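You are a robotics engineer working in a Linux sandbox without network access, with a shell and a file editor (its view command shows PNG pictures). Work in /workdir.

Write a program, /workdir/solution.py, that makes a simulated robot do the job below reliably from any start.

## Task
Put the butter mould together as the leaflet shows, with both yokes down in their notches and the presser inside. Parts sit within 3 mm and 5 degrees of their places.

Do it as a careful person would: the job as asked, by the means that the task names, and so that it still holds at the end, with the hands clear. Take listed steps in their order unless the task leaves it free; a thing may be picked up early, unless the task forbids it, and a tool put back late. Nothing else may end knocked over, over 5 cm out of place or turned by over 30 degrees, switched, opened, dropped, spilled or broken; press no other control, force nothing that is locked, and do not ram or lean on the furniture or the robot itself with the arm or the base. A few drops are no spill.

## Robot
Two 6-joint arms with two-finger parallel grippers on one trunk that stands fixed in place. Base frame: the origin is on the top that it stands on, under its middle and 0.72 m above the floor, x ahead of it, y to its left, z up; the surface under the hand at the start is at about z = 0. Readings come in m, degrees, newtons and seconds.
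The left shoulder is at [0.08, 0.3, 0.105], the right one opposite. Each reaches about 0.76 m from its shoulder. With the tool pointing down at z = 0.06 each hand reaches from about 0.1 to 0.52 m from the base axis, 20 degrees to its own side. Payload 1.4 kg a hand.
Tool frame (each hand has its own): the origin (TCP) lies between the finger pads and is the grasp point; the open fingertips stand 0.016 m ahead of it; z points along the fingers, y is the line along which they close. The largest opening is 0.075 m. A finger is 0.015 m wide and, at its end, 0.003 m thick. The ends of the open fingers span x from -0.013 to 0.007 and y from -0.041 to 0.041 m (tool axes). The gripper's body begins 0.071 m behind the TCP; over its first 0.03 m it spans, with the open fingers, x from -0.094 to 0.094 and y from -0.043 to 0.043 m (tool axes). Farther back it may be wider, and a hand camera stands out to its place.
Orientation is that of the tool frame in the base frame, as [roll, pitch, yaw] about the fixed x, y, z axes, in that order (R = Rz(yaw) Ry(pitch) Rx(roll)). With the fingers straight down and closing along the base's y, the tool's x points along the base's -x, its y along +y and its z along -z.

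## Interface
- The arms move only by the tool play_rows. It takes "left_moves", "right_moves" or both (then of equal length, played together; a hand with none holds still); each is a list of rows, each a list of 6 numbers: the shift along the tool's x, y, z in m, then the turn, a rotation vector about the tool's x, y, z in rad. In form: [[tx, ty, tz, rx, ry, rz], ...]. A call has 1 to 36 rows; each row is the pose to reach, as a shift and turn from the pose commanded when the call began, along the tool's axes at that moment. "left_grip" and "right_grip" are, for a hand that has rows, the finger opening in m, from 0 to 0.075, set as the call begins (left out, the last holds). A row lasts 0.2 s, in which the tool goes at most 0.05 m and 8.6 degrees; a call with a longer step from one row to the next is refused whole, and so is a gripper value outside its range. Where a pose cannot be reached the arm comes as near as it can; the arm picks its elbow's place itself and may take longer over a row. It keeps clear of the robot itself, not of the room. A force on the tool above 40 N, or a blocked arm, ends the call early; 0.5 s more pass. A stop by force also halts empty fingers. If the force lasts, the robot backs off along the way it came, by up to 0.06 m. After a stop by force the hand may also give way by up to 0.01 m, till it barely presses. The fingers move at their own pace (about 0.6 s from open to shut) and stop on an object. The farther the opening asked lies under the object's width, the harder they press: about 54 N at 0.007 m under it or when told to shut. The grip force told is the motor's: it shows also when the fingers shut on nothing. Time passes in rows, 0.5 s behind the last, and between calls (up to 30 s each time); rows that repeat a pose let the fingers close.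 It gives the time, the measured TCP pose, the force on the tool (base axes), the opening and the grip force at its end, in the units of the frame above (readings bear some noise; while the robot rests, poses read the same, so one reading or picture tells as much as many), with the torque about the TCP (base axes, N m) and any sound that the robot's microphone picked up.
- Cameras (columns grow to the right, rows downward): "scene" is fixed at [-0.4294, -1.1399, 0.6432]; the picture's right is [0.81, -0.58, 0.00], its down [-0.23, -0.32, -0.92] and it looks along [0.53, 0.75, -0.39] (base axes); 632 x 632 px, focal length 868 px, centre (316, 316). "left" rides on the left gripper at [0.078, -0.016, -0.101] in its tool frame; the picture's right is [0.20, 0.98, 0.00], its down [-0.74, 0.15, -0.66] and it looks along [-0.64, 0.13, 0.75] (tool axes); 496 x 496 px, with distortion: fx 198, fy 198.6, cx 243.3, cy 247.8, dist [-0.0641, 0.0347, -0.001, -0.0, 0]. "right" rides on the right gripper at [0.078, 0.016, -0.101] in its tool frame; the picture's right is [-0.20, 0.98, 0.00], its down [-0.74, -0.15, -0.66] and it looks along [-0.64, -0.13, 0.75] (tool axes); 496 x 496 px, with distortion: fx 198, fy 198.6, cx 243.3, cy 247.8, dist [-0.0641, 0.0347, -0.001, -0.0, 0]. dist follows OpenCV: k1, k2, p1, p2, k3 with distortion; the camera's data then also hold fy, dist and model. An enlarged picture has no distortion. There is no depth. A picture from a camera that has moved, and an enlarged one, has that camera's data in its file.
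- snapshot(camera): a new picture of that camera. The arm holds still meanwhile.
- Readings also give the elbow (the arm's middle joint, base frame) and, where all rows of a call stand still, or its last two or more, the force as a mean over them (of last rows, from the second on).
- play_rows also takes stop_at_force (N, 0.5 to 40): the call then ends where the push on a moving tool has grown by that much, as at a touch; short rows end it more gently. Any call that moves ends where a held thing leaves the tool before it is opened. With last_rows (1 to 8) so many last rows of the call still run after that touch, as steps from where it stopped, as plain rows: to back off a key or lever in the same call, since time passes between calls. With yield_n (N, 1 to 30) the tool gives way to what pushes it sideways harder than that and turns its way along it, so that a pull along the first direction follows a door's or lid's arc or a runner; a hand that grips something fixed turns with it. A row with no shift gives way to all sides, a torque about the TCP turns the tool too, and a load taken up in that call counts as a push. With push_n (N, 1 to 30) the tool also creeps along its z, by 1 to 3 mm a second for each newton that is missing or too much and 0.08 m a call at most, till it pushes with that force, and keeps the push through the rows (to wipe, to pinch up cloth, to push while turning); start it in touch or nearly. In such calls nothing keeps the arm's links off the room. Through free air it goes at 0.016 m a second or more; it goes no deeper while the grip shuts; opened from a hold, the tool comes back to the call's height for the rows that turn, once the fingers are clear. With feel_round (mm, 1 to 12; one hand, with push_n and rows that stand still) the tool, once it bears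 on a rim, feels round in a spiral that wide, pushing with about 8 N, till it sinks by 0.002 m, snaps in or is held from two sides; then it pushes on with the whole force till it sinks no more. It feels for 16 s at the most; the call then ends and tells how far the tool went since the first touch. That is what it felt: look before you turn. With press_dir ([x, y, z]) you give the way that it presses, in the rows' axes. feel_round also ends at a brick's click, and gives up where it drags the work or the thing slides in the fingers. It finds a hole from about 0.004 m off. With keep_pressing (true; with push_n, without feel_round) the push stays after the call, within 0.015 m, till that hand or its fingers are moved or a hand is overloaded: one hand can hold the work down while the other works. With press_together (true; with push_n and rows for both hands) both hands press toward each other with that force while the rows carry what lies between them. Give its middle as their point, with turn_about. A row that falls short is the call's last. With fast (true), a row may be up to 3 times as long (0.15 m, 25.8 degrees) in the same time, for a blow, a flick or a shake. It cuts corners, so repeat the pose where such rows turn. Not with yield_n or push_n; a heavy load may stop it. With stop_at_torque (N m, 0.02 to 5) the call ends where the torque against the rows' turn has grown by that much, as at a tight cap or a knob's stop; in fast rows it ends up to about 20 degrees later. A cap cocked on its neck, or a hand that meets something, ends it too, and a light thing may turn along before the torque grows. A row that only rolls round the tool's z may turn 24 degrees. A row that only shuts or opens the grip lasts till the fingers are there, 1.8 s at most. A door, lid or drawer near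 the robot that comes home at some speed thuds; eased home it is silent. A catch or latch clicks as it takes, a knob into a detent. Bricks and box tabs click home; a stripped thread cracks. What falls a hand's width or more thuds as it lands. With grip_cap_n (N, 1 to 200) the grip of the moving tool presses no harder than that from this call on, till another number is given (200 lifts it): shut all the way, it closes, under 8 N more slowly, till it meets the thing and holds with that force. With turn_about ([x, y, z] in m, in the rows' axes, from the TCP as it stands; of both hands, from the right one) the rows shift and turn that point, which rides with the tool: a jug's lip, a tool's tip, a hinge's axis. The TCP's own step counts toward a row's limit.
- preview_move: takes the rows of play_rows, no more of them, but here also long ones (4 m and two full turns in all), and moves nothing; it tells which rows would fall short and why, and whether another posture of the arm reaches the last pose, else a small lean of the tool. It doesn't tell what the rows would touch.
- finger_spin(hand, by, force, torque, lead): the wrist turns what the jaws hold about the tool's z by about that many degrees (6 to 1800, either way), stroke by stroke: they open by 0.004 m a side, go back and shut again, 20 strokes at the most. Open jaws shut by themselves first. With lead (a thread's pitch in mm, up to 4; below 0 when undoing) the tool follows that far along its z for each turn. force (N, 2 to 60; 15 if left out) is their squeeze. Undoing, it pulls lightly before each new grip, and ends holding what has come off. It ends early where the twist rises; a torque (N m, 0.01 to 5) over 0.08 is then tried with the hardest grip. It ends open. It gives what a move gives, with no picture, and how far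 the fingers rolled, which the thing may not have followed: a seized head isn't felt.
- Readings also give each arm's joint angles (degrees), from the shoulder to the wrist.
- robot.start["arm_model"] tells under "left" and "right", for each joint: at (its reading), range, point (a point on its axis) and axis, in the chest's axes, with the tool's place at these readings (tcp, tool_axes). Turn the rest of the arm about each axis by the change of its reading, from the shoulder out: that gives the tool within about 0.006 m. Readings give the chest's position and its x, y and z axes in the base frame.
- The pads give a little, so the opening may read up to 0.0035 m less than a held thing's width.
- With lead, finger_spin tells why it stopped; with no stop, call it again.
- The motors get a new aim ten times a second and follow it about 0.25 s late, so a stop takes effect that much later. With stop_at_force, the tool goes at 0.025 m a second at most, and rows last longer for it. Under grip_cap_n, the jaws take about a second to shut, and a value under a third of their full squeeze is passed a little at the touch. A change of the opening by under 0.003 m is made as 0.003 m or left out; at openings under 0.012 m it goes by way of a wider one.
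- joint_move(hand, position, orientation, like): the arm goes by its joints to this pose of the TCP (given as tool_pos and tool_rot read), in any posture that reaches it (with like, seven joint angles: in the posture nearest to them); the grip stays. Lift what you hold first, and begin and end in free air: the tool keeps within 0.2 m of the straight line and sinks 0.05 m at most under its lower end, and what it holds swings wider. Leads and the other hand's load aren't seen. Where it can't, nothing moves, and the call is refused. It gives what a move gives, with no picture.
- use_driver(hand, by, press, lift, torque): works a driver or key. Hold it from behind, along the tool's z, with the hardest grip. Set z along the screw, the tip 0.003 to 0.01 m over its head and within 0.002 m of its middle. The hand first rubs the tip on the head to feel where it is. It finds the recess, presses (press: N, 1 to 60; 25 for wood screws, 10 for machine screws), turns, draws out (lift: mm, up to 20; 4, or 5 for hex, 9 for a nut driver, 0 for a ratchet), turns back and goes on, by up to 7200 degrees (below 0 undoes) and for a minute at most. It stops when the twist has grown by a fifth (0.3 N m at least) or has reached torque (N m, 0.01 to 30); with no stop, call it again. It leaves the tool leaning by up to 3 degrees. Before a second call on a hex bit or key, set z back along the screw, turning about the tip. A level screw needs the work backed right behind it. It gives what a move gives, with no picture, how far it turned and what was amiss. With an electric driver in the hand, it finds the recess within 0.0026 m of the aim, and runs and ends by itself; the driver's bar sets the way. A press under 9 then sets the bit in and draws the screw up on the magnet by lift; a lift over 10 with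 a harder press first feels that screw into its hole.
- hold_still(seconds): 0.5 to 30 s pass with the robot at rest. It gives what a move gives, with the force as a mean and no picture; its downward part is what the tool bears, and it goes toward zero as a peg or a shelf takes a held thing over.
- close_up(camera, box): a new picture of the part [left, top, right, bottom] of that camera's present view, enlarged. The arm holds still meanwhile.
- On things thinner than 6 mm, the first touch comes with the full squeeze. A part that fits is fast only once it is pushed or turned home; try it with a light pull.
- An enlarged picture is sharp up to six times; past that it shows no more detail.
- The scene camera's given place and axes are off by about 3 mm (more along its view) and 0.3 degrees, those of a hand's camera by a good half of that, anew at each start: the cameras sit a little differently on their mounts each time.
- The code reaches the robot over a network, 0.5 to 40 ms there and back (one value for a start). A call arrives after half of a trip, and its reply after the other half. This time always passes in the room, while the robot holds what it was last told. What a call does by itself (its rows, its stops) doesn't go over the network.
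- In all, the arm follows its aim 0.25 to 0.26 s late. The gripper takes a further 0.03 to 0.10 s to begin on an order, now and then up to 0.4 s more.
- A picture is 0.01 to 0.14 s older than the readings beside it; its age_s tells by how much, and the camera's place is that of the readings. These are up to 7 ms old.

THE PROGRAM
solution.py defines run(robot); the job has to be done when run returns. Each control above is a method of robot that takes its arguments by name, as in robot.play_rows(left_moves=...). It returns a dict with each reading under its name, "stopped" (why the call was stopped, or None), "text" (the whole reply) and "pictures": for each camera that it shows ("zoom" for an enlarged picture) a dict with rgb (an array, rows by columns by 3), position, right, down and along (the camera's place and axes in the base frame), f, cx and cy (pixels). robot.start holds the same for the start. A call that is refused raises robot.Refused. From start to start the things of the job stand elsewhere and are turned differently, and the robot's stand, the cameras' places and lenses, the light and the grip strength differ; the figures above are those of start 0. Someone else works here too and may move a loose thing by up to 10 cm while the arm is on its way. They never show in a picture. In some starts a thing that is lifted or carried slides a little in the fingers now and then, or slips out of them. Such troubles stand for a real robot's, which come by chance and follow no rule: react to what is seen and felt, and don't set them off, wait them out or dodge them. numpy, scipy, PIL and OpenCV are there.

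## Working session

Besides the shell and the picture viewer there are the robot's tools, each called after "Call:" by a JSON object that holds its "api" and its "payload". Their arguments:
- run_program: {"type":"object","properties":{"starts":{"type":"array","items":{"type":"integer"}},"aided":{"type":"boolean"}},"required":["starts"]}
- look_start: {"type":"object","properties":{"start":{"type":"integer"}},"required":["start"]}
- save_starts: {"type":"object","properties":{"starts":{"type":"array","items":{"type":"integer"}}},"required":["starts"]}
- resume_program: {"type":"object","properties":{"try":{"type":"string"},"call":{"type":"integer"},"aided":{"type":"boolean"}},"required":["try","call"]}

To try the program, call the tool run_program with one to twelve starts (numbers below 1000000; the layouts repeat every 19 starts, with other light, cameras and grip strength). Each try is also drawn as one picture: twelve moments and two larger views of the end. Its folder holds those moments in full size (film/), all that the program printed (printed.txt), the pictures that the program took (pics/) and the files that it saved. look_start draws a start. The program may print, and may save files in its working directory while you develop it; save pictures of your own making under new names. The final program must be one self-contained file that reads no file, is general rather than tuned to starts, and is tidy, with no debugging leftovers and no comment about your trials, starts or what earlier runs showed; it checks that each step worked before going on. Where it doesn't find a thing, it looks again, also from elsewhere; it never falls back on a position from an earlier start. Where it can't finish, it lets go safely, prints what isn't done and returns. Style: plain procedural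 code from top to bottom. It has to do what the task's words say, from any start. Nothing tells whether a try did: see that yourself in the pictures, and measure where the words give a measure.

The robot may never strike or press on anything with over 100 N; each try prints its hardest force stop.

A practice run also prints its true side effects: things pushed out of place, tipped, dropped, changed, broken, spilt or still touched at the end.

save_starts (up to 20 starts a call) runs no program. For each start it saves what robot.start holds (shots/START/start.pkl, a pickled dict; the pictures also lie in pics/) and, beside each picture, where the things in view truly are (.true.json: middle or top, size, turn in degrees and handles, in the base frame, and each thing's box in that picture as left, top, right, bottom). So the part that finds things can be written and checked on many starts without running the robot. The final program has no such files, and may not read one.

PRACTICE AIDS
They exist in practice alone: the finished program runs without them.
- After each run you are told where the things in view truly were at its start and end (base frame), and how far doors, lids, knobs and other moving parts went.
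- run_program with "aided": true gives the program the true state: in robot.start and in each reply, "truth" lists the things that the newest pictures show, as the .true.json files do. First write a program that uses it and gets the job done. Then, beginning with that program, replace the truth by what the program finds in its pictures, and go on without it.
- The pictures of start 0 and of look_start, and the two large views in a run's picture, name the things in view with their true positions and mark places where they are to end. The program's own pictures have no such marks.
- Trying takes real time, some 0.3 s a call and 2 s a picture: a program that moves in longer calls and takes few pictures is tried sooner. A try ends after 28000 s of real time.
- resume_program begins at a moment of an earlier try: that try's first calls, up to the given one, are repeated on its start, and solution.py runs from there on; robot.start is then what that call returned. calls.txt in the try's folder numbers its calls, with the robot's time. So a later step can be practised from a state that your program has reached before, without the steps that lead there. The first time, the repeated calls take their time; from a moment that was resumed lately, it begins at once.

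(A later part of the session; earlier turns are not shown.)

Call:
{"api": "run_program", "payload": {"starts": [3001,3002,3003,3004,3005,3006,3007,3008,3009,3010,3011,3012]}}

```text
start 3001: the program ran to its end; ended at 478 s after 260 calls; force stops 0; side effects: none; picture: runs/043_start3001/film.png
truly, at the start (base frame, m): carved mould base middle [0.24, -0.111, 0.011], turned 148.0 degrees; mould side middle [0.345, 0.168, 0.046], turned 0.0 degrees; mould end middle [0.325, -0.284, 0.046], turned -90.0 degrees; mould yoke middle [0.438, -0.097, 0.019], turned -175.0 degrees; mould side middle [0.345, 0.112, 0.046], turned 0.0 degrees; mould end middle [0.325, -0.336, 0.046], turned -90.0 degrees; mould yoke middle [0.277, 0.319, 0.019], turned -28.0 degrees; butter presser middle [0.197, -0.433, 0.05], turned 39.0 degrees; leaflet middle [0.625, -0.122, 0.133], turned -75.0 degrees; cream crock middle [0.685, 0.4, 0.075], turned -90.0 degrees; butter crock middle [0.695, -0.56, 0.045], turned -90.0 degrees
truly, at the end (base frame, m): carved mould base middle [0.238, -0.108, 0.011], turned 148.0 degrees; mould side middle [0.256, -0.078, 0.05], turned -32.0 degrees; mould end middle [0.187, -0.076, 0.05], turned -32.0 degrees; mould yoke middle [0.171, -0.067, 0.076], turned 148.0 degrees; mould side middle [0.218, -0.139, 0.05], turned 148.0 degrees; mould end middle [0.288, -0.14, 0.05], turned -32.0 degrees; mould yoke middle [0.304, -0.15, 0.076], turned 148.0 degrees; butter presser middle [0.238, -0.109, 0.072], turned 148.0 degrees
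The mould is put together.

start 3002: the program ran to its end; ended at 552 s after 288 calls; force stops 0; side effects: none; picture: runs/043_start3002/film.png
truly, at the start (base frame, m): carved mould base middle [0.352, -0.102, 0.011], turned 51.0 degrees; mould side middle [0.295, 0.118, 0.046], turned 0.0 degrees; mould end middle [0.275, -0.334, 0.046], turned -90.0 degrees; mould yoke middle [0.455, 0.16, 0.019], turned -36.0 degrees; mould side middle [0.295, 0.062, 0.046], turned 0.0 degrees; mould end middle [0.275, -0.386, 0.046], turned -90.0 degrees; mould yoke middle [0.257, 0.264, 0.019], turned 98.0 degrees; butter presser middle [0.248, -0.505, 0.05], turned 112.0 degrees; leaflet middle [0.608, -0.203, 0.133], turned -96.0 degrees; cream crock middle [0.635, 0.35, 0.075], turned -90.0 degrees; butter crock middle [0.645, -0.61, 0.045], turned -90.0 degrees
truly, at the end (base frame, m): carved mould base middle [0.351, -0.102, 0.011], turned 51.0 degrees; mould side middle [0.379, -0.125, 0.05], turned -129.0 degrees; mould end middle [0.389, -0.055, 0.05], turned -129.0 degrees; mould yoke middle [0.4, -0.041, 0.076], turned -129.0 degrees; mould side middle [0.323, -0.079, 0.05], turned 51.0 degrees; mould end middle [0.313, -0.149, 0.05], turned -129.0 degrees; mould yoke middle [0.302, -0.163, 0.076], turned -129.0 degrees; butter presser middle [0.35, -0.102, 0.072], turned 51.0 degrees
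The mould is put together.

start 3003: the program ran to its end; ended at 561 s after 299 calls; force stops 0; side effects: none; picture: runs/043_start3003/film.png
truly, at the start (base frame, m): carved mould base middle [0.379, 0.052, 0.011], turned -180.0 degrees; mould side middle [0.345, 0.268, 0.046], turned 0.0 degrees; mould end middle [0.325, -0.184, 0.046], turned -90.0 degrees; mould yoke middle [0.325, 0.373, 0.019], turned -76.0 degrees; mould side middle [0.345, 0.212, 0.046], turned 0.0 degrees; mould end middle [0.325, -0.236, 0.046], turned -90.0 degrees; mould yoke middle [0.148, 0.054, 0.019], turned 87.0 degrees; butter presser middle [0.412, -0.105, 0.05], turned 25.0 degrees; butter crock middle [0.695, -0.46, 0.045], turned -90.0 degrees; leaflet middle [0.669, 0.058, 0.133], turned -88.0 degrees; cream crock middle [0.685, 0.5, 0.075], turned -90.0 degrees
truly, at the end (base frame, m): carved mould base middle [0.377, 0.055, 0.011], turned 179.0 degrees; mould side middle [0.377, 0.09, 0.05], turned -1.0 degrees; mould end middle [0.317, 0.055, 0.05], turned -1.0 degrees; mould yoke middle [0.299, 0.056, 0.076], turned 179.0 degrees; mould side middle [0.376, 0.018, 0.05], turned 179.0 degrees; mould end middle [0.436, 0.053, 0.05], turned -1.0 degrees; mould yoke middle [0.455, 0.053, 0.076], turned 179.0 degrees; butter presser middle [0.376, 0.054, 0.072], turned -2.0 degrees
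The mould is put together.

start 3004: the program ran to its end; ended at 471 s after 263 calls; force stops 0; side effects: none; picture: runs/043_start3004/film.png
truly, at the start (base frame, m): carved mould base middle [0.299, -0.201, 0.011], turned -135.0 degrees; mould side middle [0.345, 0.118, 0.046], turned 0.0 degrees; mould end middle [0.325, -0.334, 0.046], turned -90.0 degrees; mould yoke middle [0.168, 0.181, 0.019], turned 124.0 degrees; mould side middle [0.345, 0.062, 0.046], turned 0.0 degrees; mould end middle [0.325, -0.386, 0.046], turned -90.0 degrees; mould yoke middle [0.349, -0.02, 0.019], turned -122.0 degrees; butter presser middle [0.303, -0.484, 0.05], turned -167.0 degrees; leaflet middle [0.58, -0.271, 0.133], turned -84.0 degrees; cream crock middle [0.685, 0.35, 0.075], turned -90.0 degrees; butter crock middle [0.695, -0.61, 0.045], turned -90.0 degrees
truly, at the end (base frame, m): carved mould base middle [0.301, -0.202, 0.011], turned -136.0 degrees; mould side middle [0.326, -0.229, 0.05], turned -137.0 degrees; mould end middle [0.257, -0.243, 0.05], turned -136.0 degrees; mould yoke middle [0.357, -0.149, 0.076], turned 44.0 degrees; mould side middle [0.276, -0.176, 0.05], turned 44.0 degrees; mould end middle [0.344, -0.161, 0.05], turned -136.0 degrees; mould yoke middle [0.244, -0.256, 0.076], turned -137.0 degrees; butter presser middle [0.3, -0.203, 0.072], turned -136.0 degrees
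The mould is put together.

start 3005: the program ran to its end; ended at 500 s after 274 calls; force stops 0; side effects: none; picture: runs/043_start3005/film.png
truly, at the start (base frame, m): carved mould base middle [0.278, -0.187, 0.011], turned -140.0 degrees; mould side middle [0.345, 0.018, 0.046], turned 0.0 degrees; mould end middle [0.325, -0.434, 0.046], turned -90.0 degrees; mould yoke middle [0.314, 0.086, 0.019], turned -107.0 degrees; mould side middle [0.345, -0.038, 0.046], turned 0.0 degrees; mould end middle [0.325, -0.486, 0.046], turned -90.0 degrees; mould yoke middle [0.486, 0.122, 0.019], turned -144.0 degrees; butter presser middle [0.53, -0.467, 0.05], turned 65.0 degrees; cream crock middle [0.685, 0.25, 0.075], turned -90.0 degrees
truly, at the end (base frame, m): carved mould base middle [0.277, -0.186, 0.011], turned -141.0 degrees; mould side middle [0.3, -0.214, 0.05], turned -141.0 degrees; mould end middle [0.23, -0.224, 0.05], turned -141.0 degrees; mould yoke middle [0.217, -0.236, 0.076], turned 39.0 degrees; mould side middle [0.254, -0.158, 0.05], turned 39.0 degrees; mould end middle [0.323, -0.148, 0.05], turned -141.0 degrees; mould yoke middle [0.337, -0.137, 0.076], turned -141.0 degrees; butter presser middle [0.275, -0.186, 0.072], turned 39.0 degrees
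Setback: presser has been moved
The mould is put together.

start 3006: the program ran to its end; ended at 463 s after 255 calls; force stops 0; side effects: none; picture: runs/043_start3006/film.png
truly, at the start (base frame, m): carved mould base middle [0.34, -0.151, 0.011], turned -122.0 degrees; mould side middle [0.295, 0.068, 0.046], turned 0.0 degrees; mould end middle [0.275, -0.384, 0.046], turned -90.0 degrees; mould yoke middle [0.274, 0.156, 0.019], turned 98.0 degrees; mould side middle [0.295, 0.012, 0.046], turned 0.0 degrees; mould end middle [0.275, -0.436, 0.046], turned -90.0 degrees; mould yoke middle [0.265, 0.275, 0.019], turned 53.0 degrees; butter presser middle [0.431, -0.403, 0.05], turned 112.0 degrees; leaflet middle [0.62, -0.19, 0.133], turned -94.0 degrees; cream crock middle [0.635, 0.3, 0.075], turned -90.0 degrees; butter crock middle [0.645, -0.66, 0.045], turned -90.0 degrees
truly, at the end (base frame, m): carved mould base middle [0.34, -0.149, 0.011], turned -123.0 degrees; mould side middle [0.37, -0.169, 0.05], turned -123.0 degrees; mould end middle [0.307, -0.2, 0.05], turned -123.0 degrees; mould yoke middle [0.382, -0.084, 0.076], turned 58.0 degrees; mould side middle [0.309, -0.13, 0.05], turned 57.0 degrees; mould end middle [0.372, -0.099, 0.05], turned -123.0 degrees; mould yoke middle [0.298, -0.215, 0.076], turned -123.0 degrees; butter presser middle [0.338, -0.15, 0.072], turned 57.0 degrees
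The mould is put together.

start 3007: the program ran to its end; ended at 489 s after 265 calls; force stops 0; side effects: none; picture: runs/043_start3007/film.png
truly, at the start (base frame, m): carved mould base middle [0.236, 0.029, 0.011], turned 15.0 degrees; mould side middle [0.345, 0.268, 0.046], turned 0.0 degrees; mould end middle [0.325, -0.184, 0.046], turned -90.0 degrees; mould yoke middle [0.213, 0.345, 0.019], turned 89.0 degrees; mould side middle [0.345, 0.212, 0.046], turned 0.0 degrees; mould end middle [0.325, -0.236, 0.046], turned -90.0 degrees; mould yoke middle [0.444, -0.033, 0.019], turned -179.0 degrees; butter presser middle [0.237, -0.408, 0.05], turned 47.0 degrees; leaflet middle [0.615, 0.016, 0.133], turned -97.0 degrees; butter crock middle [0.695, -0.46, 0.045], turned -90.0 degrees; cream crock middle [0.685, 0.5, 0.075], turned -90.0 degrees
truly, at the end (base frame, m): carved mould base middle [0.235, 0.033, 0.011], turned 15.0 degrees; mould side middle [0.245, -0.002, 0.05], turned -165.0 degrees; mould end middle [0.294, 0.048, 0.05], turned 15.0 degrees; mould yoke middle [0.311, 0.053, 0.076], turned -165.0 degrees; mould side middle [0.226, 0.068, 0.05], turned 15.0 degrees; mould end middle [0.177, 0.017, 0.05], turned 15.0 degrees; mould yoke middle [0.16, 0.013, 0.076], turned -165.0 degrees; butter presser middle [0.235, 0.032, 0.072], turned -165.0 degrees
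The mould is put together.

start 3008: the program ran to its end; ended at 496 s after 278 calls; force stops 0; side effects: none; picture: runs/043_start3008/film.png
truly, at the start (base frame, m): carved mould base middle [0.396, -0.184, 0.011], turned -129.0 degrees; mould side middle [0.345, 0.068, 0.046], turned 0.0 degrees; mould end middle [0.325, -0.384, 0.046], turned -90.0 degrees; mould yoke middle [0.47, 0.238, 0.019], turned 111.0 degrees; mould side middle [0.345, 0.012, 0.046], turned 0.0 degrees; mould end middle [0.325, -0.436, 0.046], turned -90.0 degrees; mould yoke middle [0.346, 0.124, 0.019], turned 95.0 degrees; butter presser middle [0.349, -0.586, 0.05], turned 72.0 degrees; leaflet middle [0.648, -0.266, 0.133], turned -85.0 degrees; cream crock middle [0.685, 0.3, 0.075], turned -90.0 degrees
truly, at the end (base frame, m): carved mould base middle [0.399, -0.185, 0.011], turned -130.0 degrees; mould side middle [0.426, -0.208, 0.05], turned -130.0 degrees; mould end middle [0.359, -0.231, 0.05], turned -130.0 degrees; mould yoke middle [0.448, -0.125, 0.076], turned 50.0 degrees; mould side middle [0.37, -0.162, 0.05], turned 50.0 degrees; mould end middle [0.436, -0.138, 0.05], turned -130.0 degrees; mould yoke middle [0.348, -0.245, 0.076], turned 50.0 degrees; butter presser middle [0.397, -0.185, 0.072], turned 50.0 degrees
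Setback: side 2 is not seen where it should be
The mould is put together.

start 3009: the program ran to its end; ended at 450 s after 246 calls; force stops 0; side effects: none; picture: runs/043_start3009/film.png
truly, at the start (base frame, m): carved mould base middle [0.25, -0.216, 0.011], turned 164.0 degrees; mould side middle [0.295, 0.018, 0.046], turned 0.0 degrees; mould end middle [0.275, -0.434, 0.046], turned -90.0 degrees; mould yoke middle [0.346, 0.202, 0.019], turned -80.0 degrees; mould side middle [0.295, -0.038, 0.046], turned 0.0 degrees; mould end middle [0.275, -0.486, 0.046], turned -90.0 degrees; mould yoke middle [0.392, -0.097, 0.019], turned 74.0 degrees; butter presser middle [0.329, -0.575, 0.05], turned -160.0 degrees; cream crock middle [0.635, 0.25, 0.075], turned -90.0 degrees; leaflet middle [0.571, -0.348, 0.133], turned -88.0 degrees
truly, at the end (base frame, m): carved mould base middle [0.254, -0.218, 0.011], turned 165.0 degrees; mould side middle [0.244, -0.253, 0.05], turned 165.0 degrees; mould end middle [0.312, -0.234, 0.05], turned -15.0 degrees; mould yoke middle [0.178, -0.198, 0.076], turned 165.0 degrees; mould side middle [0.263, -0.183, 0.05], turned -15.0 degrees; mould end middle [0.195, -0.203, 0.05], turned -15.0 degrees; mould yoke middle [0.328, -0.239, 0.076], turned 165.0 degrees; butter presser middle [0.252, -0.219, 0.072], turned -15.0 degrees
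The mould is put together.

start 3010: the program ran to its end; ended at 580 s after 309 calls; force stops 0; side effects: none; picture: runs/043_start3010/film.png
truly, at the start (base frame, m): carved mould base middle [0.319, -0.154, 0.011], turned 117.0 degrees; mould side middle [0.345, 0.118, 0.046], turned 0.0 degrees; mould end middle [0.325, -0.334, 0.046], turned -90.0 degrees; mould yoke middle [0.148, 0.163, 0.019], turned -57.0 degrees; mould side middle [0.345, 0.062, 0.046], turned 0.0 degrees; mould end middle [0.325, -0.386, 0.046], turned -90.0 degrees; mould yoke middle [0.443, 0.243, 0.019], turned -61.0 degrees; butter presser middle [0.326, -0.543, 0.05], turned 92.0 degrees; cream crock middle [0.685, 0.35, 0.075], turned -90.0 degrees; leaflet middle [0.658, -0.111, 0.133], turned -100.0 degrees; butter crock middle [0.695, -0.61, 0.045], turned -90.0 degrees
truly, at the end (base frame, m): carved mould base middle [0.317, -0.15, 0.011], turned 116.0 degrees; mould side middle [0.285, -0.167, 0.05], turned 116.0 degrees; mould end middle [0.291, -0.097, 0.05], turned -64.0 degrees; mould yoke middle [0.283, -0.08, 0.076], turned 116.0 degrees; mould side middle [0.35, -0.135, 0.05], turned -64.0 degrees; mould end middle [0.344, -0.204, 0.05], turned -64.0 degrees; mould yoke middle [0.351, -0.22, 0.076], turned 116.0 degrees; butter presser middle [0.317, -0.151, 0.072], turned 116.0 degrees
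The mould is put together.

start 3011: the program ran to its end; ended at 450 s after 241 calls; force stops 0; side effects: none; picture: runs/043_start3011/film.png
truly, at the start (base frame, m): carved mould base middle [0.231, -0.067, 0.011], turned -161.0 degrees; mould side middle [0.345, 0.168, 0.046], turned 0.0 degrees; mould end middle [0.325, -0.284, 0.046], turned -90.0 degrees; mould yoke middle [0.337, 0.252, 0.019], turned -76.0 degrees; mould side middle [0.345, 0.112, 0.046], turned 0.0 degrees; mould end middle [0.325, -0.336, 0.046], turned -90.0 degrees; mould yoke middle [0.309, 0.331, 0.019], turned 131.0 degrees; butter presser middle [0.437, -0.157, 0.05], turned 92.0 degrees; cream crock middle [0.685, 0.4, 0.075], turned -90.0 degrees; leaflet middle [0.637, 0.01, 0.133], turned -77.0 degrees; butter crock middle [0.695, -0.56, 0.045], turned -90.0 degrees
truly, at the end (base frame, m): carved mould base middle [0.233, -0.064, 0.011], turned -163.0 degrees; mould side middle [0.222, -0.03, 0.05], turned 17.0 degrees; mould end middle [0.176, -0.082, 0.05], turned 17.0 degrees; mould yoke middle [0.159, -0.087, 0.076], turned -163.0 degrees; mould side middle [0.244, -0.099, 0.05], turned -163.0 degrees; mould end middle [0.29, -0.046, 0.05], turned 17.0 degrees; mould yoke middle [0.308, -0.041, 0.076], turned 17.0 degrees; butter presser middle [0.233, -0.065, 0.072], turned -163.0 degrees
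The mould is put together.

start 3012: the program ran to its end; ended at 437 s after 238 calls; force stops 0; side effects: none; picture: runs/043_start3012/film.png
truly, at the start (base frame, m): carved mould base middle [0.35, -0.279, 0.011], turned -55.0 degrees; mould side middle [0.295, 0.018, 0.046], turned 0.0 degrees; mould end middle [0.275, -0.434, 0.046], turned -90.0 degrees; mould yoke middle [0.392, 0.077, 0.019], turned -76.0 degrees; mould side middle [0.295, -0.038, 0.046], turned 0.0 degrees; mould end middle [0.275, -0.486, 0.046], turned -90.0 degrees; mould yoke middle [0.227, 0.156, 0.019], turned -179.0 degrees; butter presser middle [0.349, -0.623, 0.05], turned 8.0 degrees; leaflet middle [0.576, -0.373, 0.133], turned -90.0 degrees; cream crock middle [0.635, 0.25, 0.075], turned -90.0 degrees
truly, at the end (base frame, m): carved mould base middle [0.351, -0.281, 0.011], turned -55.0 degrees; mould side middle [0.321, -0.301, 0.05], turned 125.0 degrees; mould end middle [0.316, -0.231, 0.05], turned -55.0 degrees; mould yoke middle [0.396, -0.345, 0.076], turned -55.0 degrees; mould side middle [0.381, -0.26, 0.05], turned -55.0 degrees; mould end middle [0.385, -0.33, 0.05], turned -55.0 degrees; mould yoke middle [0.306, -0.217, 0.076], turned 125.0 degrees; butter presser middle [0.35, -0.28, 0.072], turned 125.0 degrees
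Setback: presser has been moved
The mould is put together.
```

```bash
cd /workdir; cmp solution.py dev/solution_043.py && echo same; cat dev/measure.py; python dev/measure.py <<'E'
3001 238 -108 11 148 256 -78 50 -32 187 -76 50 -32 171 -67 76 148 218 -139 50 148 288 -140 50 -32 304 -150 76 148 238 -109 72 148
3002 351 -102 11 51 379 -125 50 -129 389 -55 50 -129 400 -41 76 -129 323 -79 50 51 313 -149 50 -129 302 -163 76 -129 350 -102 72 51
3003 377 55 11 179 377 90 50 -1 317 55 50 -1 299 56 76 179 376 18 50 179 436 53 50 -1 455 53 76 179 376 54 72 -2
3004 301 -202 11 -136 326 -229 50 -137 257 -243 50 -136 357 -149 76 44 276 -176 50 44 344 -161 50 -136 244 -256 76 -137 300 -203 72 -136
3005 277 -186 11 -141 300 -214 50 -141 230 -224 50 -141 217 -236 76 39 254 -158 50 39 323 -148 50 -141 337 -137 76 -141 275 -186 72 39
3006 340 -149 11 -123 370 -169 50 -123 307 -200 50 -123 382 -84 76 58 309 -130 50 57 372 -99 50 -123 298 -215 76 -123 338 -150 72 57
3007 235 33 11 15 245 -2 50 -165 294 48 50 15 311 53 76 -165 226 68 50 15 177 17 50 15 160 13 76 -165 235 32 72 -165
3008 399 -185 11 -130 426 -208 50 -130 359 -231 50 -130 448 -125 76 50 370 -162 50 50 436 -138 50 -130 348 -245 76 50 397 -185 72 50
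3009 254 -218 11 165 244 -253 50 165 312 -234 50 -15 178 -198 76 165 263 -183 50 -15 195 -203 50 -15 328 -239 76 165 252 -219 72 -15
3010 317 -150 11 116 285 -167 50 116 291 -97 50 -64 283 -80 76 116 350 -135 50 -64 344 -204 50 -64 351 -220 76 116 317 -151 72 116
3011 233 -64 11 -163 222 -30 50 17 176 -82 50 17 159 -87 76 -163 244 -99 50 -163 290 -46 50 17 308 -41 76 17 233 -65 72 -163
3012 351 -281 11 -55 321 -301 50 125 316 -231 50 -55 396 -345 76 -55 381 -260 50 -55 385 -330 50 -55 306 -217 76 125 350 -280 72 125
E
```

```text
same
import sys,numpy as np
# one line a try: start, then x y z yaw of base, side, end, yoke, side, end, yoke, presser (mm, degrees)
for l in sys.stdin:
    v=np.array(l.split(),float); P=v[1:].reshape(8,4); b=P[0]; a=np.radians(b[3]); R=np.array([[np.cos(a),np.sin(a)],[-np.sin(a),np.cos(a)]])
    want=[(0,36,50),(60,0,50),(78,0,76)]*2+[(0,0,72)]
    loc=(P[1:,:2]-b[:2])@R.T
    e=np.c_[np.abs(loc),P[1:,2]]-want; yaw=np.abs((P[1:,3]-b[3]+90)%180-90)
    opposite=all(loc[i]@loc[i+3]<0 for i in range(3))
    inward=all((abs((P[1+i,3]-b[3]+180)%360-180)<90)==(loc[i,1]>0) for i in (0,3))
    print(int(v[0]),'worst %.1f mm, %d deg'%(np.linalg.norm(e,axis=1).max(),yaw.max()),'opposite',opposite,'housings inward',inward)
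3001 worst 1.2 mm, 0 deg opposite True housings inward True
3002 worst 1.0 mm, 0 deg opposite True housings inward True
3003 worst 1.4 mm, 1 deg opposite True housings inward True
3004 worst 1.4 mm, 1 deg opposite True housings inward True
3005 worst 2.0 mm, 0 deg opposite True housings inward True
3006 worst 2.2 mm, 1 deg opposite True housings inward True
3007 worst 1.2 mm, 0 deg opposite True housings inward True
3008 worst 2.0 mm, 0 deg opposite True housings inward True
3009 worst 2.2 mm, 0 deg opposite True housings inward True
3010 worst 1.3 mm, 0 deg opposite True housings inward True
3011 worst 1.0 mm, 0 deg opposite True housings inward True
3012 worst 1.4 mm, 0 deg opposite True housings inward True
```

View /workdir/runs/043_start3009/film.png

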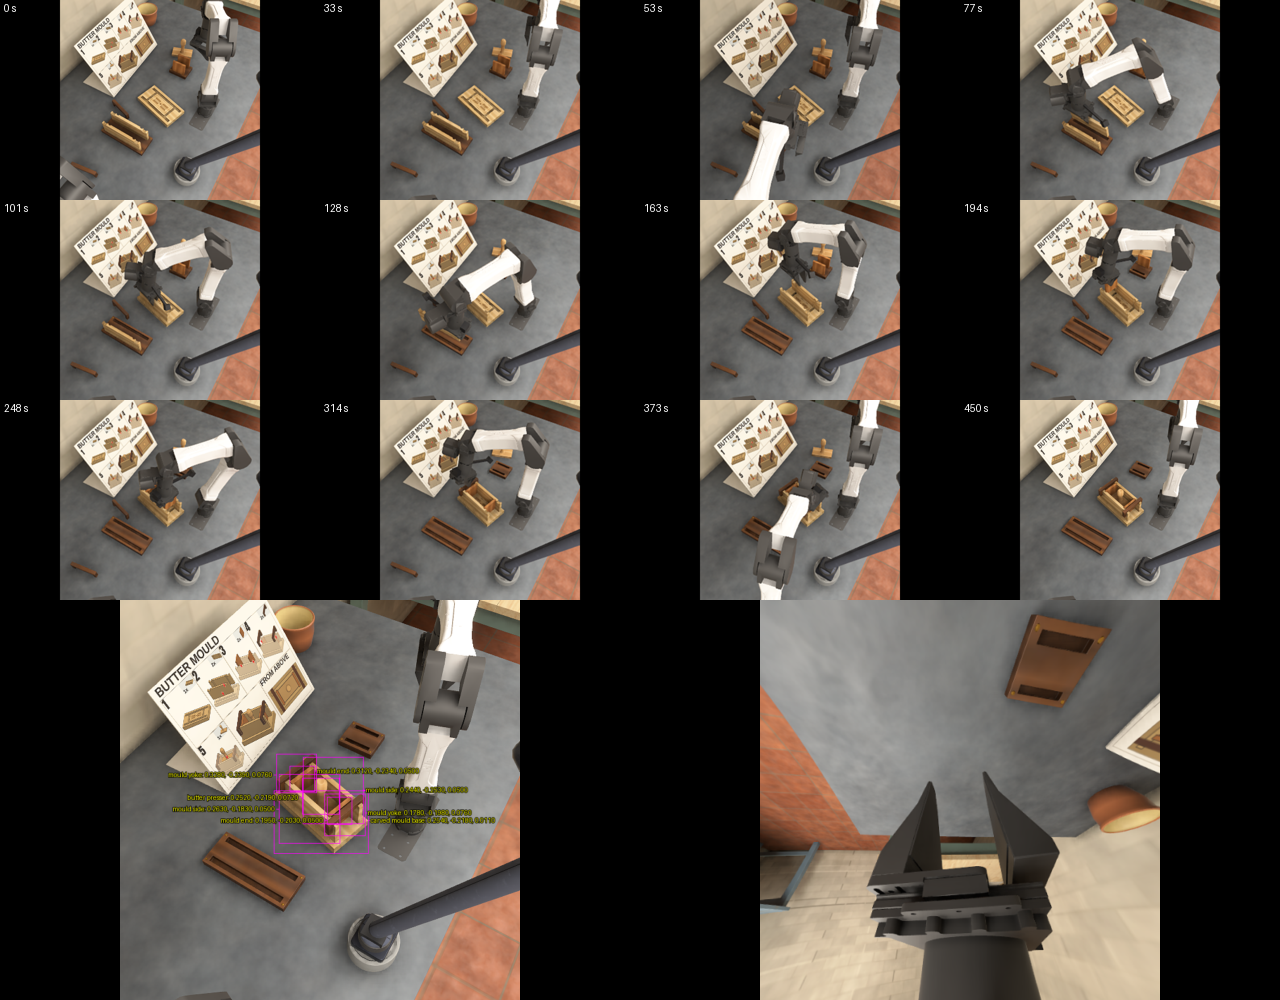

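Call:
{"api": "run_program", "payload": {"starts": [3013,3014,3015,3016,3017,3018,3019,3020,3021,3022,3023,3024]}}

```text
start 3013: the program ran to its end; ended at 1393 s after 725 calls; force stops 0; side effects: none; picture: runs/044_start3013/film.png
truly, at the start (base frame, m): carved mould base middle [0.429, -0.135, 0.011], turned 175.0 degrees; mould side middle [0.345, 0.168, 0.046], turned 0.0 degrees; mould end middle [0.325, -0.284, 0.046], turned -90.0 degrees; mould yoke middle [0.359, 0.266, 0.019], turned 176.0 degrees; mould side middle [0.345, 0.112, 0.046], turned 0.0 degrees; mould end middle [0.325, -0.336, 0.046], turned -90.0 degrees; mould yoke middle [0.21, -0.036, 0.019], turned 84.0 degrees; butter presser middle [0.243, -0.546, 0.05], turned -10.0 degrees; cream crock middle [0.685, 0.4, 0.075], turned -90.0 degrees; leaflet middle [0.678, -0.115, 0.133], turned -93.0 degrees; butter crock middle [0.695, -0.56, 0.045], turned -90.0 degrees
truly, at the end (base frame, m): carved mould base middle [0.433, -0.134, 0.011], turned 175.0 degrees; mould side middle [0.43, -0.17, 0.05], turned 175.0 degrees; mould end middle [0.493, -0.139, 0.05], turned -5.0 degrees; mould yoke middle [0.511, -0.141, 0.076], turned 175.0 degrees; mould side middle [0.436, -0.098, 0.05], turned -5.0 degrees; mould end middle [0.373, -0.129, 0.05], turned -5.0 degrees; mould yoke middle [0.355, -0.128, 0.076], turned 176.0 degrees; butter presser middle [0.432, -0.135, 0.072], turned 175.0 degrees
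Setback: yoke 2 has left the fingers
Setback: yoke 2 is not seen where it should be
Setback: yoke 2 is not seen where it should be
Setback: yoke 2 is not seen where it should be
Setback: yoke 2 is not seen where it should be
Setback: yoke 2 has left the fingers
The mould is put together.

start 3014: the program ran to its end; ended at 959 s after 549 calls; force stops 0; side effects: none; picture: runs/044_start3014/film.png
truly, at the start (base frame, m): carved mould base middle [0.386, -0.007, 0.011], turned -29.0 degrees; mould side middle [0.345, 0.268, 0.046], turned 0.0 degrees; mould end middle [0.325, -0.184, 0.046], turned -90.0 degrees; mould yoke middle [0.138, 0.438, 0.019], turned 82.0 degrees; mould side middle [0.345, 0.212, 0.046], turned 0.0 degrees; mould end middle [0.325, -0.236, 0.046], turned -90.0 degrees; mould yoke middle [0.326, 0.374, 0.019], turned -25.0 degrees; butter presser middle [0.303, -0.376, 0.05], turned 55.0 degrees; butter crock middle [0.695, -0.46, 0.045], turned -90.0 degrees; cream crock middle [0.685, 0.5, 0.075], turned -90.0 degrees; leaflet middle [0.675, 0.05, 0.133], turned -95.0 degrees
truly, at the end (base frame, m): carved mould base middle [0.384, -0.007, 0.011], turned -30.0 degrees; mould side middle [0.401, 0.025, 0.05], turned -29.0 degrees; mould end middle [0.436, -0.037, 0.05], turned -29.0 degrees; mould yoke middle [0.316, 0.031, 0.076], turned -29.0 degrees; mould side middle [0.366, -0.038, 0.05], turned 151.0 degrees; mould end middle [0.331, 0.022, 0.05], turned -29.0 degrees; mould yoke middle [0.452, -0.045, 0.076], turned 151.0 degrees; butter presser middle [0.382, -0.007, 0.072], turned 151.0 degrees
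Setback: yoke 2 did not go home
Setback: yoke 2 did not go home
Setback: yoke 2 did not go home
Setback: yoke 2 did not go home
Setback: yoke 1 did not go home
Setback: yoke 1 did not go home
Setback: yoke 1 did not go home
Setback: yoke 1 did not go home
Setback: yoke 2 did not go home
Setback: yoke 2 did not go home
The mould is put together.

start 3015: the program ran to its end; ended at 688 s after 373 calls; force stops 0; side effects: none; picture: runs/044_start3015/film.png
truly, at the start (base frame, m): carved mould base middle [0.317, 0.002, 0.011], turned 126.0 degrees; mould side middle [0.345, 0.268, 0.046], turned 0.0 degrees; mould end middle [0.325, -0.184, 0.046], turned -90.0 degrees; mould yoke middle [0.408, 0.413, 0.019], turned 63.0 degrees; mould side middle [0.345, 0.212, 0.046], turned 0.0 degrees; mould end middle [0.325, -0.236, 0.046], turned -90.0 degrees; mould yoke middle [0.247, 0.159, 0.019], turned 77.0 degrees; butter presser middle [0.389, -0.37, 0.05], turned -35.0 degrees; leaflet middle [0.652, -0.102, 0.133], turned -79.0 degrees; butter crock middle [0.695, -0.46, 0.045], turned -90.0 degrees; cream crock middle [0.685, 0.5, 0.075], turned -90.0 degrees
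truly, at the end (base frame, m): carved mould base middle [0.315, 0.002, 0.011], turned 125.0 degrees; mould side middle [0.286, -0.019, 0.05], turned 125.0 degrees; mould end middle [0.281, 0.051, 0.05], turned -55.0 degrees; mould yoke middle [0.271, 0.066, 0.076], turned -56.0 degrees; mould side middle [0.345, 0.022, 0.05], turned -55.0 degrees; mould end middle [0.349, -0.048, 0.05], turned -55.0 degrees; mould yoke middle [0.359, -0.063, 0.076], turned -55.0 degrees; butter presser middle [0.315, 0.002, 0.072], turned -56.0 degrees
Setback: yoke 2 did not go home
Setback: yoke 2 did not go home
Setback: yoke 1 did not go home
Setback: yoke 1 did not go home
The mould is put together.

start 3016: the program ran to its end; ended at 1325 s after 744 calls; force stops 0; side effects: none; picture: runs/044_start3016/film.png
truly, at the start (base frame, m): carved mould base middle [0.27, -0.248, 0.011], turned -62.0 degrees; mould side middle [0.295, 0.018, 0.046], turned 0.0 degrees; mould end middle [0.275, -0.434, 0.046], turned -90.0 degrees; mould yoke middle [0.464, -0.013, 0.019], turned 41.0 degrees; mould side middle [0.295, -0.038, 0.046], turned 0.0 degrees; mould end middle [0.275, -0.486, 0.046], turned -90.0 degrees; mould yoke middle [0.24, 0.162, 0.019], turned -2.0 degrees; butter presser middle [0.286, -0.626, 0.05], turned 40.0 degrees; leaflet middle [0.576, -0.383, 0.133], turned -90.0 degrees; cream crock middle [0.635, 0.25, 0.075], turned -90.0 degrees
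truly, at the end (base frame, m): carved mould base middle [0.268, -0.246, 0.011], turned -63.0 degrees; mould side middle [0.236, -0.262, 0.05], turned 117.0 degrees; mould end middle [0.241, -0.193, 0.05], turned -63.0 degrees; mould yoke middle [0.389, -0.149, 0.019], turned 14.0 degrees; mould side middle [0.3, -0.23, 0.05], turned -64.0 degrees; mould end middle [0.295, -0.3, 0.05], turned -63.0 degrees; mould yoke middle [0.303, -0.316, 0.076], turned -63.0 degrees; butter presser middle [0.286, -0.626, 0.05], turned 40.0 degrees
Setback: yoke 1 has left the fingers
Setback: yoke 1 has left the fingers
Setback: the fingers did not close on yoke 1
Setback: the fingers did not close on yoke 1
Setback: yoke 1 could not be lined up
Setback: yoke 1 could not be lined up
Setback: yoke 1 could not be lined up
Setback: yoke 1 could not be lined up
Setback: yoke 1 could not be lined up
Setback: yoke 1 could not be lined up
Setback: yoke 1 is not seen where it should be
Setback: yoke 1 is not seen where it should be
Not done: yoke 1, presser

start 3017: the program ran to its end; ended at 478 s after 255 calls; force stops 0; side effects: none; picture: runs/044_start3017/film.png
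truly, at the start (base frame, m): carved mould base middle [0.28, -0.092, 0.011], turned 18.0 degrees; mould side middle [0.295, 0.118, 0.046], turned 0.0 degrees; mould end middle [0.275, -0.334, 0.046], turned -90.0 degrees; mould yoke middle [0.358, 0.193, 0.019], turned -100.0 degrees; mould side middle [0.295, 0.062, 0.046], turned 0.0 degrees; mould end middle [0.275, -0.386, 0.046], turned -90.0 degrees; mould yoke middle [0.164, 0.209, 0.019], turned 3.0 degrees; butter presser middle [0.192, -0.525, 0.05], turned -127.0 degrees; leaflet middle [0.589, -0.188, 0.133], turned -97.0 degrees; cream crock middle [0.635, 0.35, 0.075], turned -90.0 degrees; butter crock middle [0.645, -0.61, 0.045], turned -90.0 degrees
truly, at the end (base frame, m): carved mould base middle [0.282, -0.091, 0.011], turned 17.0 degrees; mould side middle [0.292, -0.126, 0.05], turned -163.0 degrees; mould end middle [0.34, -0.074, 0.05], turned 17.0 degrees; mould yoke middle [0.208, -0.113, 0.076], turned -163.0 degrees; mould side middle [0.272, -0.057, 0.05], turned 17.0 degrees; mould end middle [0.225, -0.109, 0.05], turned 17.0 degrees; mould yoke middle [0.357, -0.068, 0.076], turned -163.0 degrees; butter presser middle [0.281, -0.09, 0.072], turned 17.0 degrees
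The mould is put together.

start 3018: the program ran to its end; ended at 502 s after 287 calls; force stops 0; side effects: none; picture: runs/044_start3018/film.png
truly, at the start (base frame, m): carved mould base middle [0.254, -0.126, 0.011], turned 70.0 degrees; mould side middle [0.345, 0.168, 0.046], turned 0.0 degrees; mould end middle [0.325, -0.284, 0.046], turned -90.0 degrees; mould yoke middle [0.287, 0.232, 0.019], turned 41.0 degrees; mould side middle [0.345, 0.112, 0.046], turned 0.0 degrees; mould end middle [0.325, -0.336, 0.046], turned -90.0 degrees; mould yoke middle [0.438, 0.356, 0.019], turned -101.0 degrees; butter presser middle [0.184, -0.429, 0.05], turned -102.0 degrees; leaflet middle [0.559, -0.221, 0.133], turned -72.0 degrees; cream crock middle [0.685, 0.4, 0.075], turned -90.0 degrees; butter crock middle [0.695, -0.56, 0.045], turned -90.0 degrees
truly, at the end (base frame, m): carved mould base middle [0.25, -0.126, 0.011], turned 70.0 degrees; mould side middle [0.216, -0.114, 0.05], turned 70.0 degrees; mould end middle [0.27, -0.07, 0.05], turned -110.0 degrees; mould yoke middle [0.224, -0.2, 0.076], turned -110.0 degrees; mould side middle [0.284, -0.139, 0.05], turned -110.0 degrees; mould end middle [0.229, -0.183, 0.05], turned -110.0 degrees; mould yoke middle [0.277, -0.054, 0.076], turned -110.0 degrees; butter presser middle [0.249, -0.127, 0.072], turned -110.0 degrees
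The mould is put together.

start 3019: the program ran to its end; ended at 505 s after 276 calls; force stops 0; side effects: none; picture: runs/044_start3019/film.png
truly, at the start (base frame, m): carved mould base middle [0.388, -0.18, 0.011], turned -90.0 degrees; mould side middle [0.345, 0.068, 0.046], turned 0.0 degrees; mould end middle [0.325, -0.384, 0.046], turned -90.0 degrees; mould yoke middle [0.141, 0.16, 0.019], turned 30.0 degrees; mould side middle [0.345, 0.012, 0.046], turned 0.0 degrees; mould end middle [0.325, -0.436, 0.046], turned -90.0 degrees; mould yoke middle [0.393, 0.306, 0.019], turned -176.0 degrees; butter presser middle [0.296, -0.609, 0.05], turned -2.0 degrees; leaflet middle [0.623, -0.203, 0.133], turned -86.0 degrees; cream crock middle [0.685, 0.3, 0.075], turned -90.0 degrees
truly, at the end (base frame, m): carved mould base middle [0.385, -0.182, 0.011], turned -91.0 degrees; mould side middle [0.421, -0.184, 0.05], turned -91.0 degrees; mould end middle [0.383, -0.243, 0.05], turned -92.0 degrees; mould yoke middle [0.383, -0.261, 0.076], turned -91.0 degrees; mould side middle [0.349, -0.182, 0.05], turned 89.0 degrees; mould end middle [0.386, -0.123, 0.05], turned -91.0 degrees; mould yoke middle [0.387, -0.105, 0.076], turned -91.0 degrees; butter presser middle [0.384, -0.184, 0.072], turned 88.0 degrees
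The mould is put together.

start 3020: the program ran to its end; ended at 505 s after 269 calls; force stops 0; side effects: none; picture: runs/044_start3020/film.png
truly, at the start (base frame, m): carved mould base middle [0.24, -0.111, 0.011], turned 148.0 degrees; mould side middle [0.345, 0.168, 0.046], turned 0.0 degrees; mould end middle [0.325, -0.284, 0.046], turned -90.0 degrees; mould yoke middle [0.438, -0.097, 0.019], turned -175.0 degrees; mould side middle [0.345, 0.112, 0.046], turned 0.0 degrees; mould end middle [0.325, -0.336, 0.046], turned -90.0 degrees; mould yoke middle [0.277, 0.319, 0.019], turned -28.0 degrees; butter presser middle [0.197, -0.433, 0.05], turned 39.0 degrees; leaflet middle [0.625, -0.122, 0.133], turned -75.0 degrees; cream crock middle [0.685, 0.4, 0.075], turned -90.0 degrees; butter crock middle [0.695, -0.56, 0.045], turned -90.0 degrees
truly, at the end (base frame, m): carved mould base middle [0.24, -0.107, 0.011], turned 147.0 degrees; mould side middle [0.259, -0.077, 0.05], turned -32.0 degrees; mould end middle [0.189, -0.075, 0.05], turned -32.0 degrees; mould yoke middle [0.174, -0.065, 0.076], turned 147.0 degrees; mould side middle [0.22, -0.137, 0.05], turned 147.0 degrees; mould end middle [0.29, -0.14, 0.05], turned -33.0 degrees; mould yoke middle [0.305, -0.149, 0.076], turned 147.0 degrees; butter presser middle [0.239, -0.107, 0.072], turned 148.0 degrees
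The mould is put together.

start 3021: the program ran to its end; ended at 585 s after 286 calls; force stops 0; side effects: none; picture: runs/044_start3021/film.png
truly, at the start (base frame, m): carved mould base middle [0.352, -0.102, 0.011], turned 51.0 degrees; mould side middle [0.295, 0.118, 0.046], turned 0.0 degrees; mould end middle [0.275, -0.334, 0.046], turned -90.0 degrees; mould yoke middle [0.455, 0.16, 0.019], turned -36.0 degrees; mould side middle [0.295, 0.062, 0.046], turned 0.0 degrees; mould end middle [0.275, -0.386, 0.046], turned -90.0 degrees; mould yoke middle [0.257, 0.264, 0.019], turned 98.0 degrees; butter presser middle [0.248, -0.505, 0.05], turned 112.0 degrees; leaflet middle [0.608, -0.203, 0.133], turned -96.0 degrees; cream crock middle [0.635, 0.35, 0.075], turned -90.0 degrees; butter crock middle [0.645, -0.61, 0.045], turned -90.0 degrees
truly, at the end (base frame, m): carved mould base middle [0.351, -0.101, 0.011], turned 50.0 degrees; mould side middle [0.378, -0.124, 0.05], turned -130.0 degrees; mould end middle [0.389, -0.054, 0.05], turned -130.0 degrees; mould yoke middle [0.401, -0.041, 0.076], turned -129.0 degrees; mould side middle [0.323, -0.078, 0.05], turned 50.0 degrees; mould end middle [0.312, -0.146, 0.05], turned -130.0 degrees; mould yoke middle [0.301, -0.161, 0.076], turned -130.0 degrees; butter presser middle [0.351, -0.102, 0.072], turned -130.0 degrees
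The mould is put together.

start 3022: the program ran to its end; ended at 573 s after 317 calls; force stops 0; side effects: none; picture: runs/044_start3022/film.png
truly, at the start (base frame, m): carved mould base middle [0.379, 0.052, 0.011], turned -180.0 degrees; mould side middle [0.345, 0.268, 0.046], turned 0.0 degrees; mould end middle [0.325, -0.184, 0.046], turned -90.0 degrees; mould yoke middle [0.325, 0.373, 0.019], turned -76.0 degrees; mould side middle [0.345, 0.212, 0.046], turned 0.0 degrees; mould end middle [0.325, -0.236, 0.046], turned -90.0 degrees; mould yoke middle [0.148, 0.054, 0.019], turned 87.0 degrees; butter presser middle [0.412, -0.105, 0.05], turned 25.0 degrees; butter crock middle [0.695, -0.46, 0.045], turned -90.0 degrees; leaflet middle [0.669, 0.058, 0.133], turned -88.0 degrees; cream crock middle [0.685, 0.5, 0.075], turned -90.0 degrees
truly, at the end (base frame, m): carved mould base middle [0.379, 0.052, 0.011], turned 179.0 degrees; mould side middle [0.379, 0.088, 0.05], turned -1.0 degrees; mould end middle [0.439, 0.051, 0.05], turned -1.0 degrees; mould yoke middle [0.301, 0.053, 0.076], turned 179.0 degrees; mould side middle [0.378, 0.016, 0.05], turned 179.0 degrees; mould end middle [0.319, 0.052, 0.05], turned -1.0 degrees; mould yoke middle [0.457, 0.051, 0.076], turned 179.0 degrees; butter presser middle [0.378, 0.051, 0.072], turned -1.0 degrees
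The mould is put together.

start 3023: the program ran to its end; ended at 455 s after 251 calls; force stops 0; side effects: none; picture: runs/044_start3023/film.png
truly, at the start (base frame, m): carved mould base middle [0.299, -0.201, 0.011], turned -135.0 degrees; mould side middle [0.345, 0.118, 0.046], turned 0.0 degrees; mould end middle [0.325, -0.334, 0.046], turned -90.0 degrees; mould yoke middle [0.168, 0.181, 0.019], turned 124.0 degrees; mould side middle [0.345, 0.062, 0.046], turned 0.0 degrees; mould end middle [0.325, -0.386, 0.046], turned -90.0 degrees; mould yoke middle [0.349, -0.02, 0.019], turned -122.0 degrees; butter presser middle [0.303, -0.484, 0.05], turned -167.0 degrees; leaflet middle [0.58, -0.271, 0.133], turned -84.0 degrees; cream crock middle [0.685, 0.35, 0.075], turned -90.0 degrees; butter crock middle [0.695, -0.61, 0.045], turned -90.0 degrees
truly, at the end (base frame, m): carved mould base middle [0.3, -0.199, 0.011], turned -136.0 degrees; mould side middle [0.325, -0.225, 0.05], turned -136.0 degrees; mould end middle [0.343, -0.158, 0.05], turned -136.0 degrees; mould yoke middle [0.357, -0.146, 0.076], turned 44.0 degrees; mould side middle [0.275, -0.173, 0.05], turned 44.0 degrees; mould end middle [0.256, -0.24, 0.05], turned -136.0 degrees; mould yoke middle [0.244, -0.253, 0.076], turned -136.0 degrees; butter presser middle [0.299, -0.2, 0.072], turned -137.0 degrees
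The mould is put together.

start 3024: the program ran to its end; ended at 505 s after 264 calls; force stops 0; side effects: none; picture: runs/044_start3024/film.png
truly, at the start (base frame, m): carved mould base middle [0.278, -0.187, 0.011], turned -140.0 degrees; mould side middle [0.345, 0.018, 0.046], turned 0.0 degrees; mould end middle [0.325, -0.434, 0.046], turned -90.0 degrees; mould yoke middle [0.314, 0.086, 0.019], turned -107.0 degrees; mould side middle [0.345, -0.038, 0.046], turned 0.0 degrees; mould end middle [0.325, -0.486, 0.046], turned -90.0 degrees; mould yoke middle [0.486, 0.122, 0.019], turned -144.0 degrees; butter presser middle [0.53, -0.467, 0.05], turned 65.0 degrees; cream crock middle [0.685, 0.25, 0.075], turned -90.0 degrees
truly, at the end (base frame, m): carved mould base middle [0.276, -0.186, 0.011], turned -141.0 degrees; mould side middle [0.299, -0.214, 0.05], turned -141.0 degrees; mould end middle [0.23, -0.224, 0.05], turned -141.0 degrees; mould yoke middle [0.216, -0.235, 0.076], turned 39.0 degrees; mould side middle [0.253, -0.158, 0.05], turned 39.0 degrees; mould end middle [0.323, -0.148, 0.05], turned -141.0 degrees; mould yoke middle [0.336, -0.137, 0.076], turned -141.0 degrees; butter presser middle [0.275, -0.187, 0.072], turned 39.0 degrees
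The mould is put together.
```

```bash
cd /workdir; sed -n 1,40p solution.py; grep -n "#" solution.py | grep -v "# ---" | cut -c1-150 | sed -n 1,80p
```

```text
"""Put the butter mould together: two sides, two ends, two yokes, the presser.

The parts are known shapes. Their edges are matched to the pictures, which
tells both where they are and how far the arms are from what they read. Each
part is then led into its place along a path on which the fit guides it.

Lengths are in metres and angles in radians, except that at() and the tables
of shapes and paths are in millimetres, and turn() and these tables in degrees.
"""
import copy
import itertools

import cv2
import numpy as np
from numpy.linalg import inv, norm
from scipy.ndimage import distance_transform_edt, gaussian_filter1d, maximum_filter1d
from scipy.spatial.transform import Rotation

MM = 1e-3
DEG = np.pi / 180
HANDS = ("left", "right")
BOTH = (1, -1)


class Setback(Exception):
    """A step did not work. The job goes on from how things then stand."""


# ---------------------------------------------------------------- geometry

def at(x=0, y=0, z=0):
    pose = np.eye(4)
    pose[:3, 3] = x * MM, y * MM, z * MM
    return pose


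def spin(axis, angle):
    """Poses turned about axis 0, 1 or 2, one for each angle."""
    angle = np.asarray(angle, float)
    pose = np.tile(np.eye(4), angle.shape + (1, 1))
128:# A part's frame has its origin in the middle of its underside, x along its
129:# length and z up. A tone is the log brightness of a face that looks up, that
130:# of an upright face, and the log ratio of red to blue, all against the bench.
189:    # The outline of something round is sampled on its axis, with the radius to either side.
235:# The places of the parts in the base's frame, in the leaflet's order. The
236:# sides' housings look inward.
243:# Turns that leave a part looking the same.
246:# Turns about its middle that leave a part's outline much the same.
269:# How a part may stand or lie on the bench, by how many new grasps it takes to get it upright.
287:# One finger in the tool's frame, from its inner face outward.
292:# The arm as balls (x, y, z, radius) in the frames that arm_frames() gives.
321:# The belief holds the poses of the things, for each camera the offsets of its
322:# arm's joints and a further slack of its pose, and one covariance over all of
323:# these. A thing that is on a hand or on the base has its pose in that frame.
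531:        # The near half of what a hand holds lies before its fingers.
594:    # A logarithm would shift an edge toward its dark side, so short profiles are only scaled.
684:        # The samples of one edge share most of their error. The bevels of a part
685:        # close to the lens, and the leaflet's print, pass for their edges.
950:    # Between the sides the wood lies in shadow, and between the ends too it tells nothing.
1056:# An arm's "q" is what its joints read and its "aim" what they are told. A
1057:# joint only moves once its aim leads it by its friction's worth.
1223:    # In the mould the presser's plate lies in shadow, so its knob has to show that it is there.
1365:# For each of a part's axes along which the fingers can close: its thickness there,
1366:# and the opening that they come and go with. A side that lies flat is too wide for
1367:# them, and is taken by the horn beside a notch.
1372:# How a fallen part lies, with what is to come up pointing along x, and the point over which the fingertips end.
1398:        # The back of a finger slopes, and needs room where it comes down upright beside an edge.
1460:# The fits are closer than the arm is exact. So each part comes in askew and
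1461:# off to one side, and is then drawn against what it has to lie along. A way has
1462:# a point of the part, the mirrorings that it allows, and that point's steps
1463:# from its place: x, y, z, turns about x, y, z, newtons pressed down, and rows.
1468:    # A lower corner dips into the groove and is drawn to the groove's wall and end.
1473:    # One edge enters its housing askew and is the hinge for the other; the sides give way and close on it.
1478:    # One leg hooks behind a side, the other follows, and the bar, tipped, slides along the sides into the notches.
1483:    # A corner dips into the mould and is drawn into the mould's corner.
1589:    # An end is the same upside down.
1610:# The fingertips' path in a push: how far past the part's rear, and how high.
1949:        # A side that leans as far as it can is wedged in its groove, and tells nothing of where the middle is.
2023:            # The first leg draws its side upright; the second needs its side to be so already.
```

```bash
cd /workdir; cat dev/sheet.py; ls runs/044_start3014; sed -n 1,3p runs/044_start3014/calls.txt; grep -c . runs/044_start3014/calls.txt; ls runs/044_start3014/pics | wc -l;  awk '{printf "%s ", $0; if (NR%4==0) print ""}' runs/044_start3014/calls.txt | sed -n 40,70p | cut -c1-260
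```

```text
import sys
from PIL import Image, ImageDraw
run=sys.argv[1]; cols=int(sys.argv[2]); W=int(sys.argv[3]); ids=sys.argv[4:]
im=Image.new('RGB',(W*cols,W*((len(ids)+cols-1)//cols)))
    f=f'/workdir/runs/{run}/{i}.jpg' if i[0]=='v' else f'/workdir/runs/{run}/pics/{int(i):03d}_zoom.png'
    a=Image.open(f).convert('RGB').resize((W,W))
    ImageDraw.Draw(a).text((4,4),str(i),fill=(255,255,0))
    im.paste(a,(k%cols*W,k//cols*W))
im.save('/tmp/sheet.png')
calls.txt
film
film.png
pics
printed.txt
solution.py
1 0.8 s joint_move
2 1.5 s joint_move
3 2.6 s play_rows
549
328
157 282.2 s close_up 158 283.4 s close_up 159 285.2 s play_rows 160 292.9 s play_rows 
161 292.9 s close_up 162 293.9 s close_up 163 295.8 s play_rows 164 297.6 s play_rows 
165 299.3 s play_rows 166 301.7 s play_rows 167 302.9 s play_rows 168 302.9 s close_up 
169 303.3 s close_up 170 304.7 s play_rows 171 306.2 s play_rows 172 308.7 s play_rows 
173 308.7 s close_up 174 309.2 s close_up 175 317.3 s play_rows 176 321.5 s play_rows 
177 321.5 s close_up 178 323.2 s play_rows 179 325.3 s play_rows 180 325.4 s close_up 
181 326.9 s play_rows 182 328.3 s play_rows 183 329.6 s play_rows 184 330.7 s play_rows 
185 332.3 s play_rows 186 334.4 s play_rows 187 334.4 s close_up 188 335.7 s play_rows 
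189 338.6 s play_rows 190 345.2 s play_rows 191 345.2 s close_up 192 345.6 s close_up 
193 347.3 s play_rows 194 348.7 s play_rows 195 356.6 s play_rows 196 357.5 s play_rows 
197 359.9 s play_rows 198 361.0 s play_rows 199 361.0 s close_up 200 361.4 s close_up 
201 362.9 s play_rows 202 365.1 s play_rows 203 367.4 s play_rows 204 367.5 s close_up 
205 367.8 s close_up 206 369.6 s play_rows 207 370.9 s play_rows 208 370.9 s close_up 
209 372.6 s play_rows 210 373.9 s play_rows 211 381.7 s play_rows 212 382.6 s play_rows 
213 384.9 s play_rows 214 386.1 s play_rows 215 386.1 s close_up 216 386.5 s close_up 
217 387.9 s play_rows 218 390.1 s play_rows 219 398.4 s play_rows 220 401.8 s play_rows 
221 401.8 s close_up 222 403.7 s play_rows 223 405.6 s play_rows 224 406.7 s play_rows 
225 408.2 s play_rows 226 410.4 s play_rows 227 412.1 s play_rows 228 412.1 s close_up 
229 412.5 s close_up 230 413.9 s play_rows 231 415.6 s play_rows 232 423.1 s play_rows 
233 423.2 s close_up 234 425.2 s play_rows 235 427.3 s play_rows 236 427.3 s close_up 
237 429.2 s play_rows 238 430.5 s play_rows 239 431.8 s play_rows 240 433.1 s play_rows 
241 434.3 s play_rows 242 435.8 s play_rows 243 437.9 s play_rows 244 438.0 s close_up 
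245 439.4 s play_rows 246 442.3 s play_rows 247 445.0 s play_rows 248 445.1 s close_up 
249 445.4 s close_up 250 447.1 s play_rows 251 448.5 s play_rows 252 449.8 s play_rows 
253 457.5 s play_rows 254 458.5 s play_rows 255 460.8 s play_rows 256 461.9 s play_rows 
257 461.9 s close_up 258 462.3 s close_up 259 463.8 s play_rows 260 466.0 s play_rows 
261 468.3 s play_rows 262 468.3 s close_up 263 469.1 s close_up 264 470.7 s play_rows 
265 472.1 s play_rows 266 473.4 s play_rows 267 474.7 s play_rows 268 474.7 s close_up 
269 483.2 s play_rows 270 484.1 s play_rows 271 485.9 s play_rows 272 488.2 s play_rows 
273 489.3 s play_rows 274 489.4 s close_up 275 489.8 s close_up 276 491.3 s play_rows 
277 493.4 s play_rows 278 497.1 s play_rows 279 497.1 s close_up 280 498.9 s play_rows 
```

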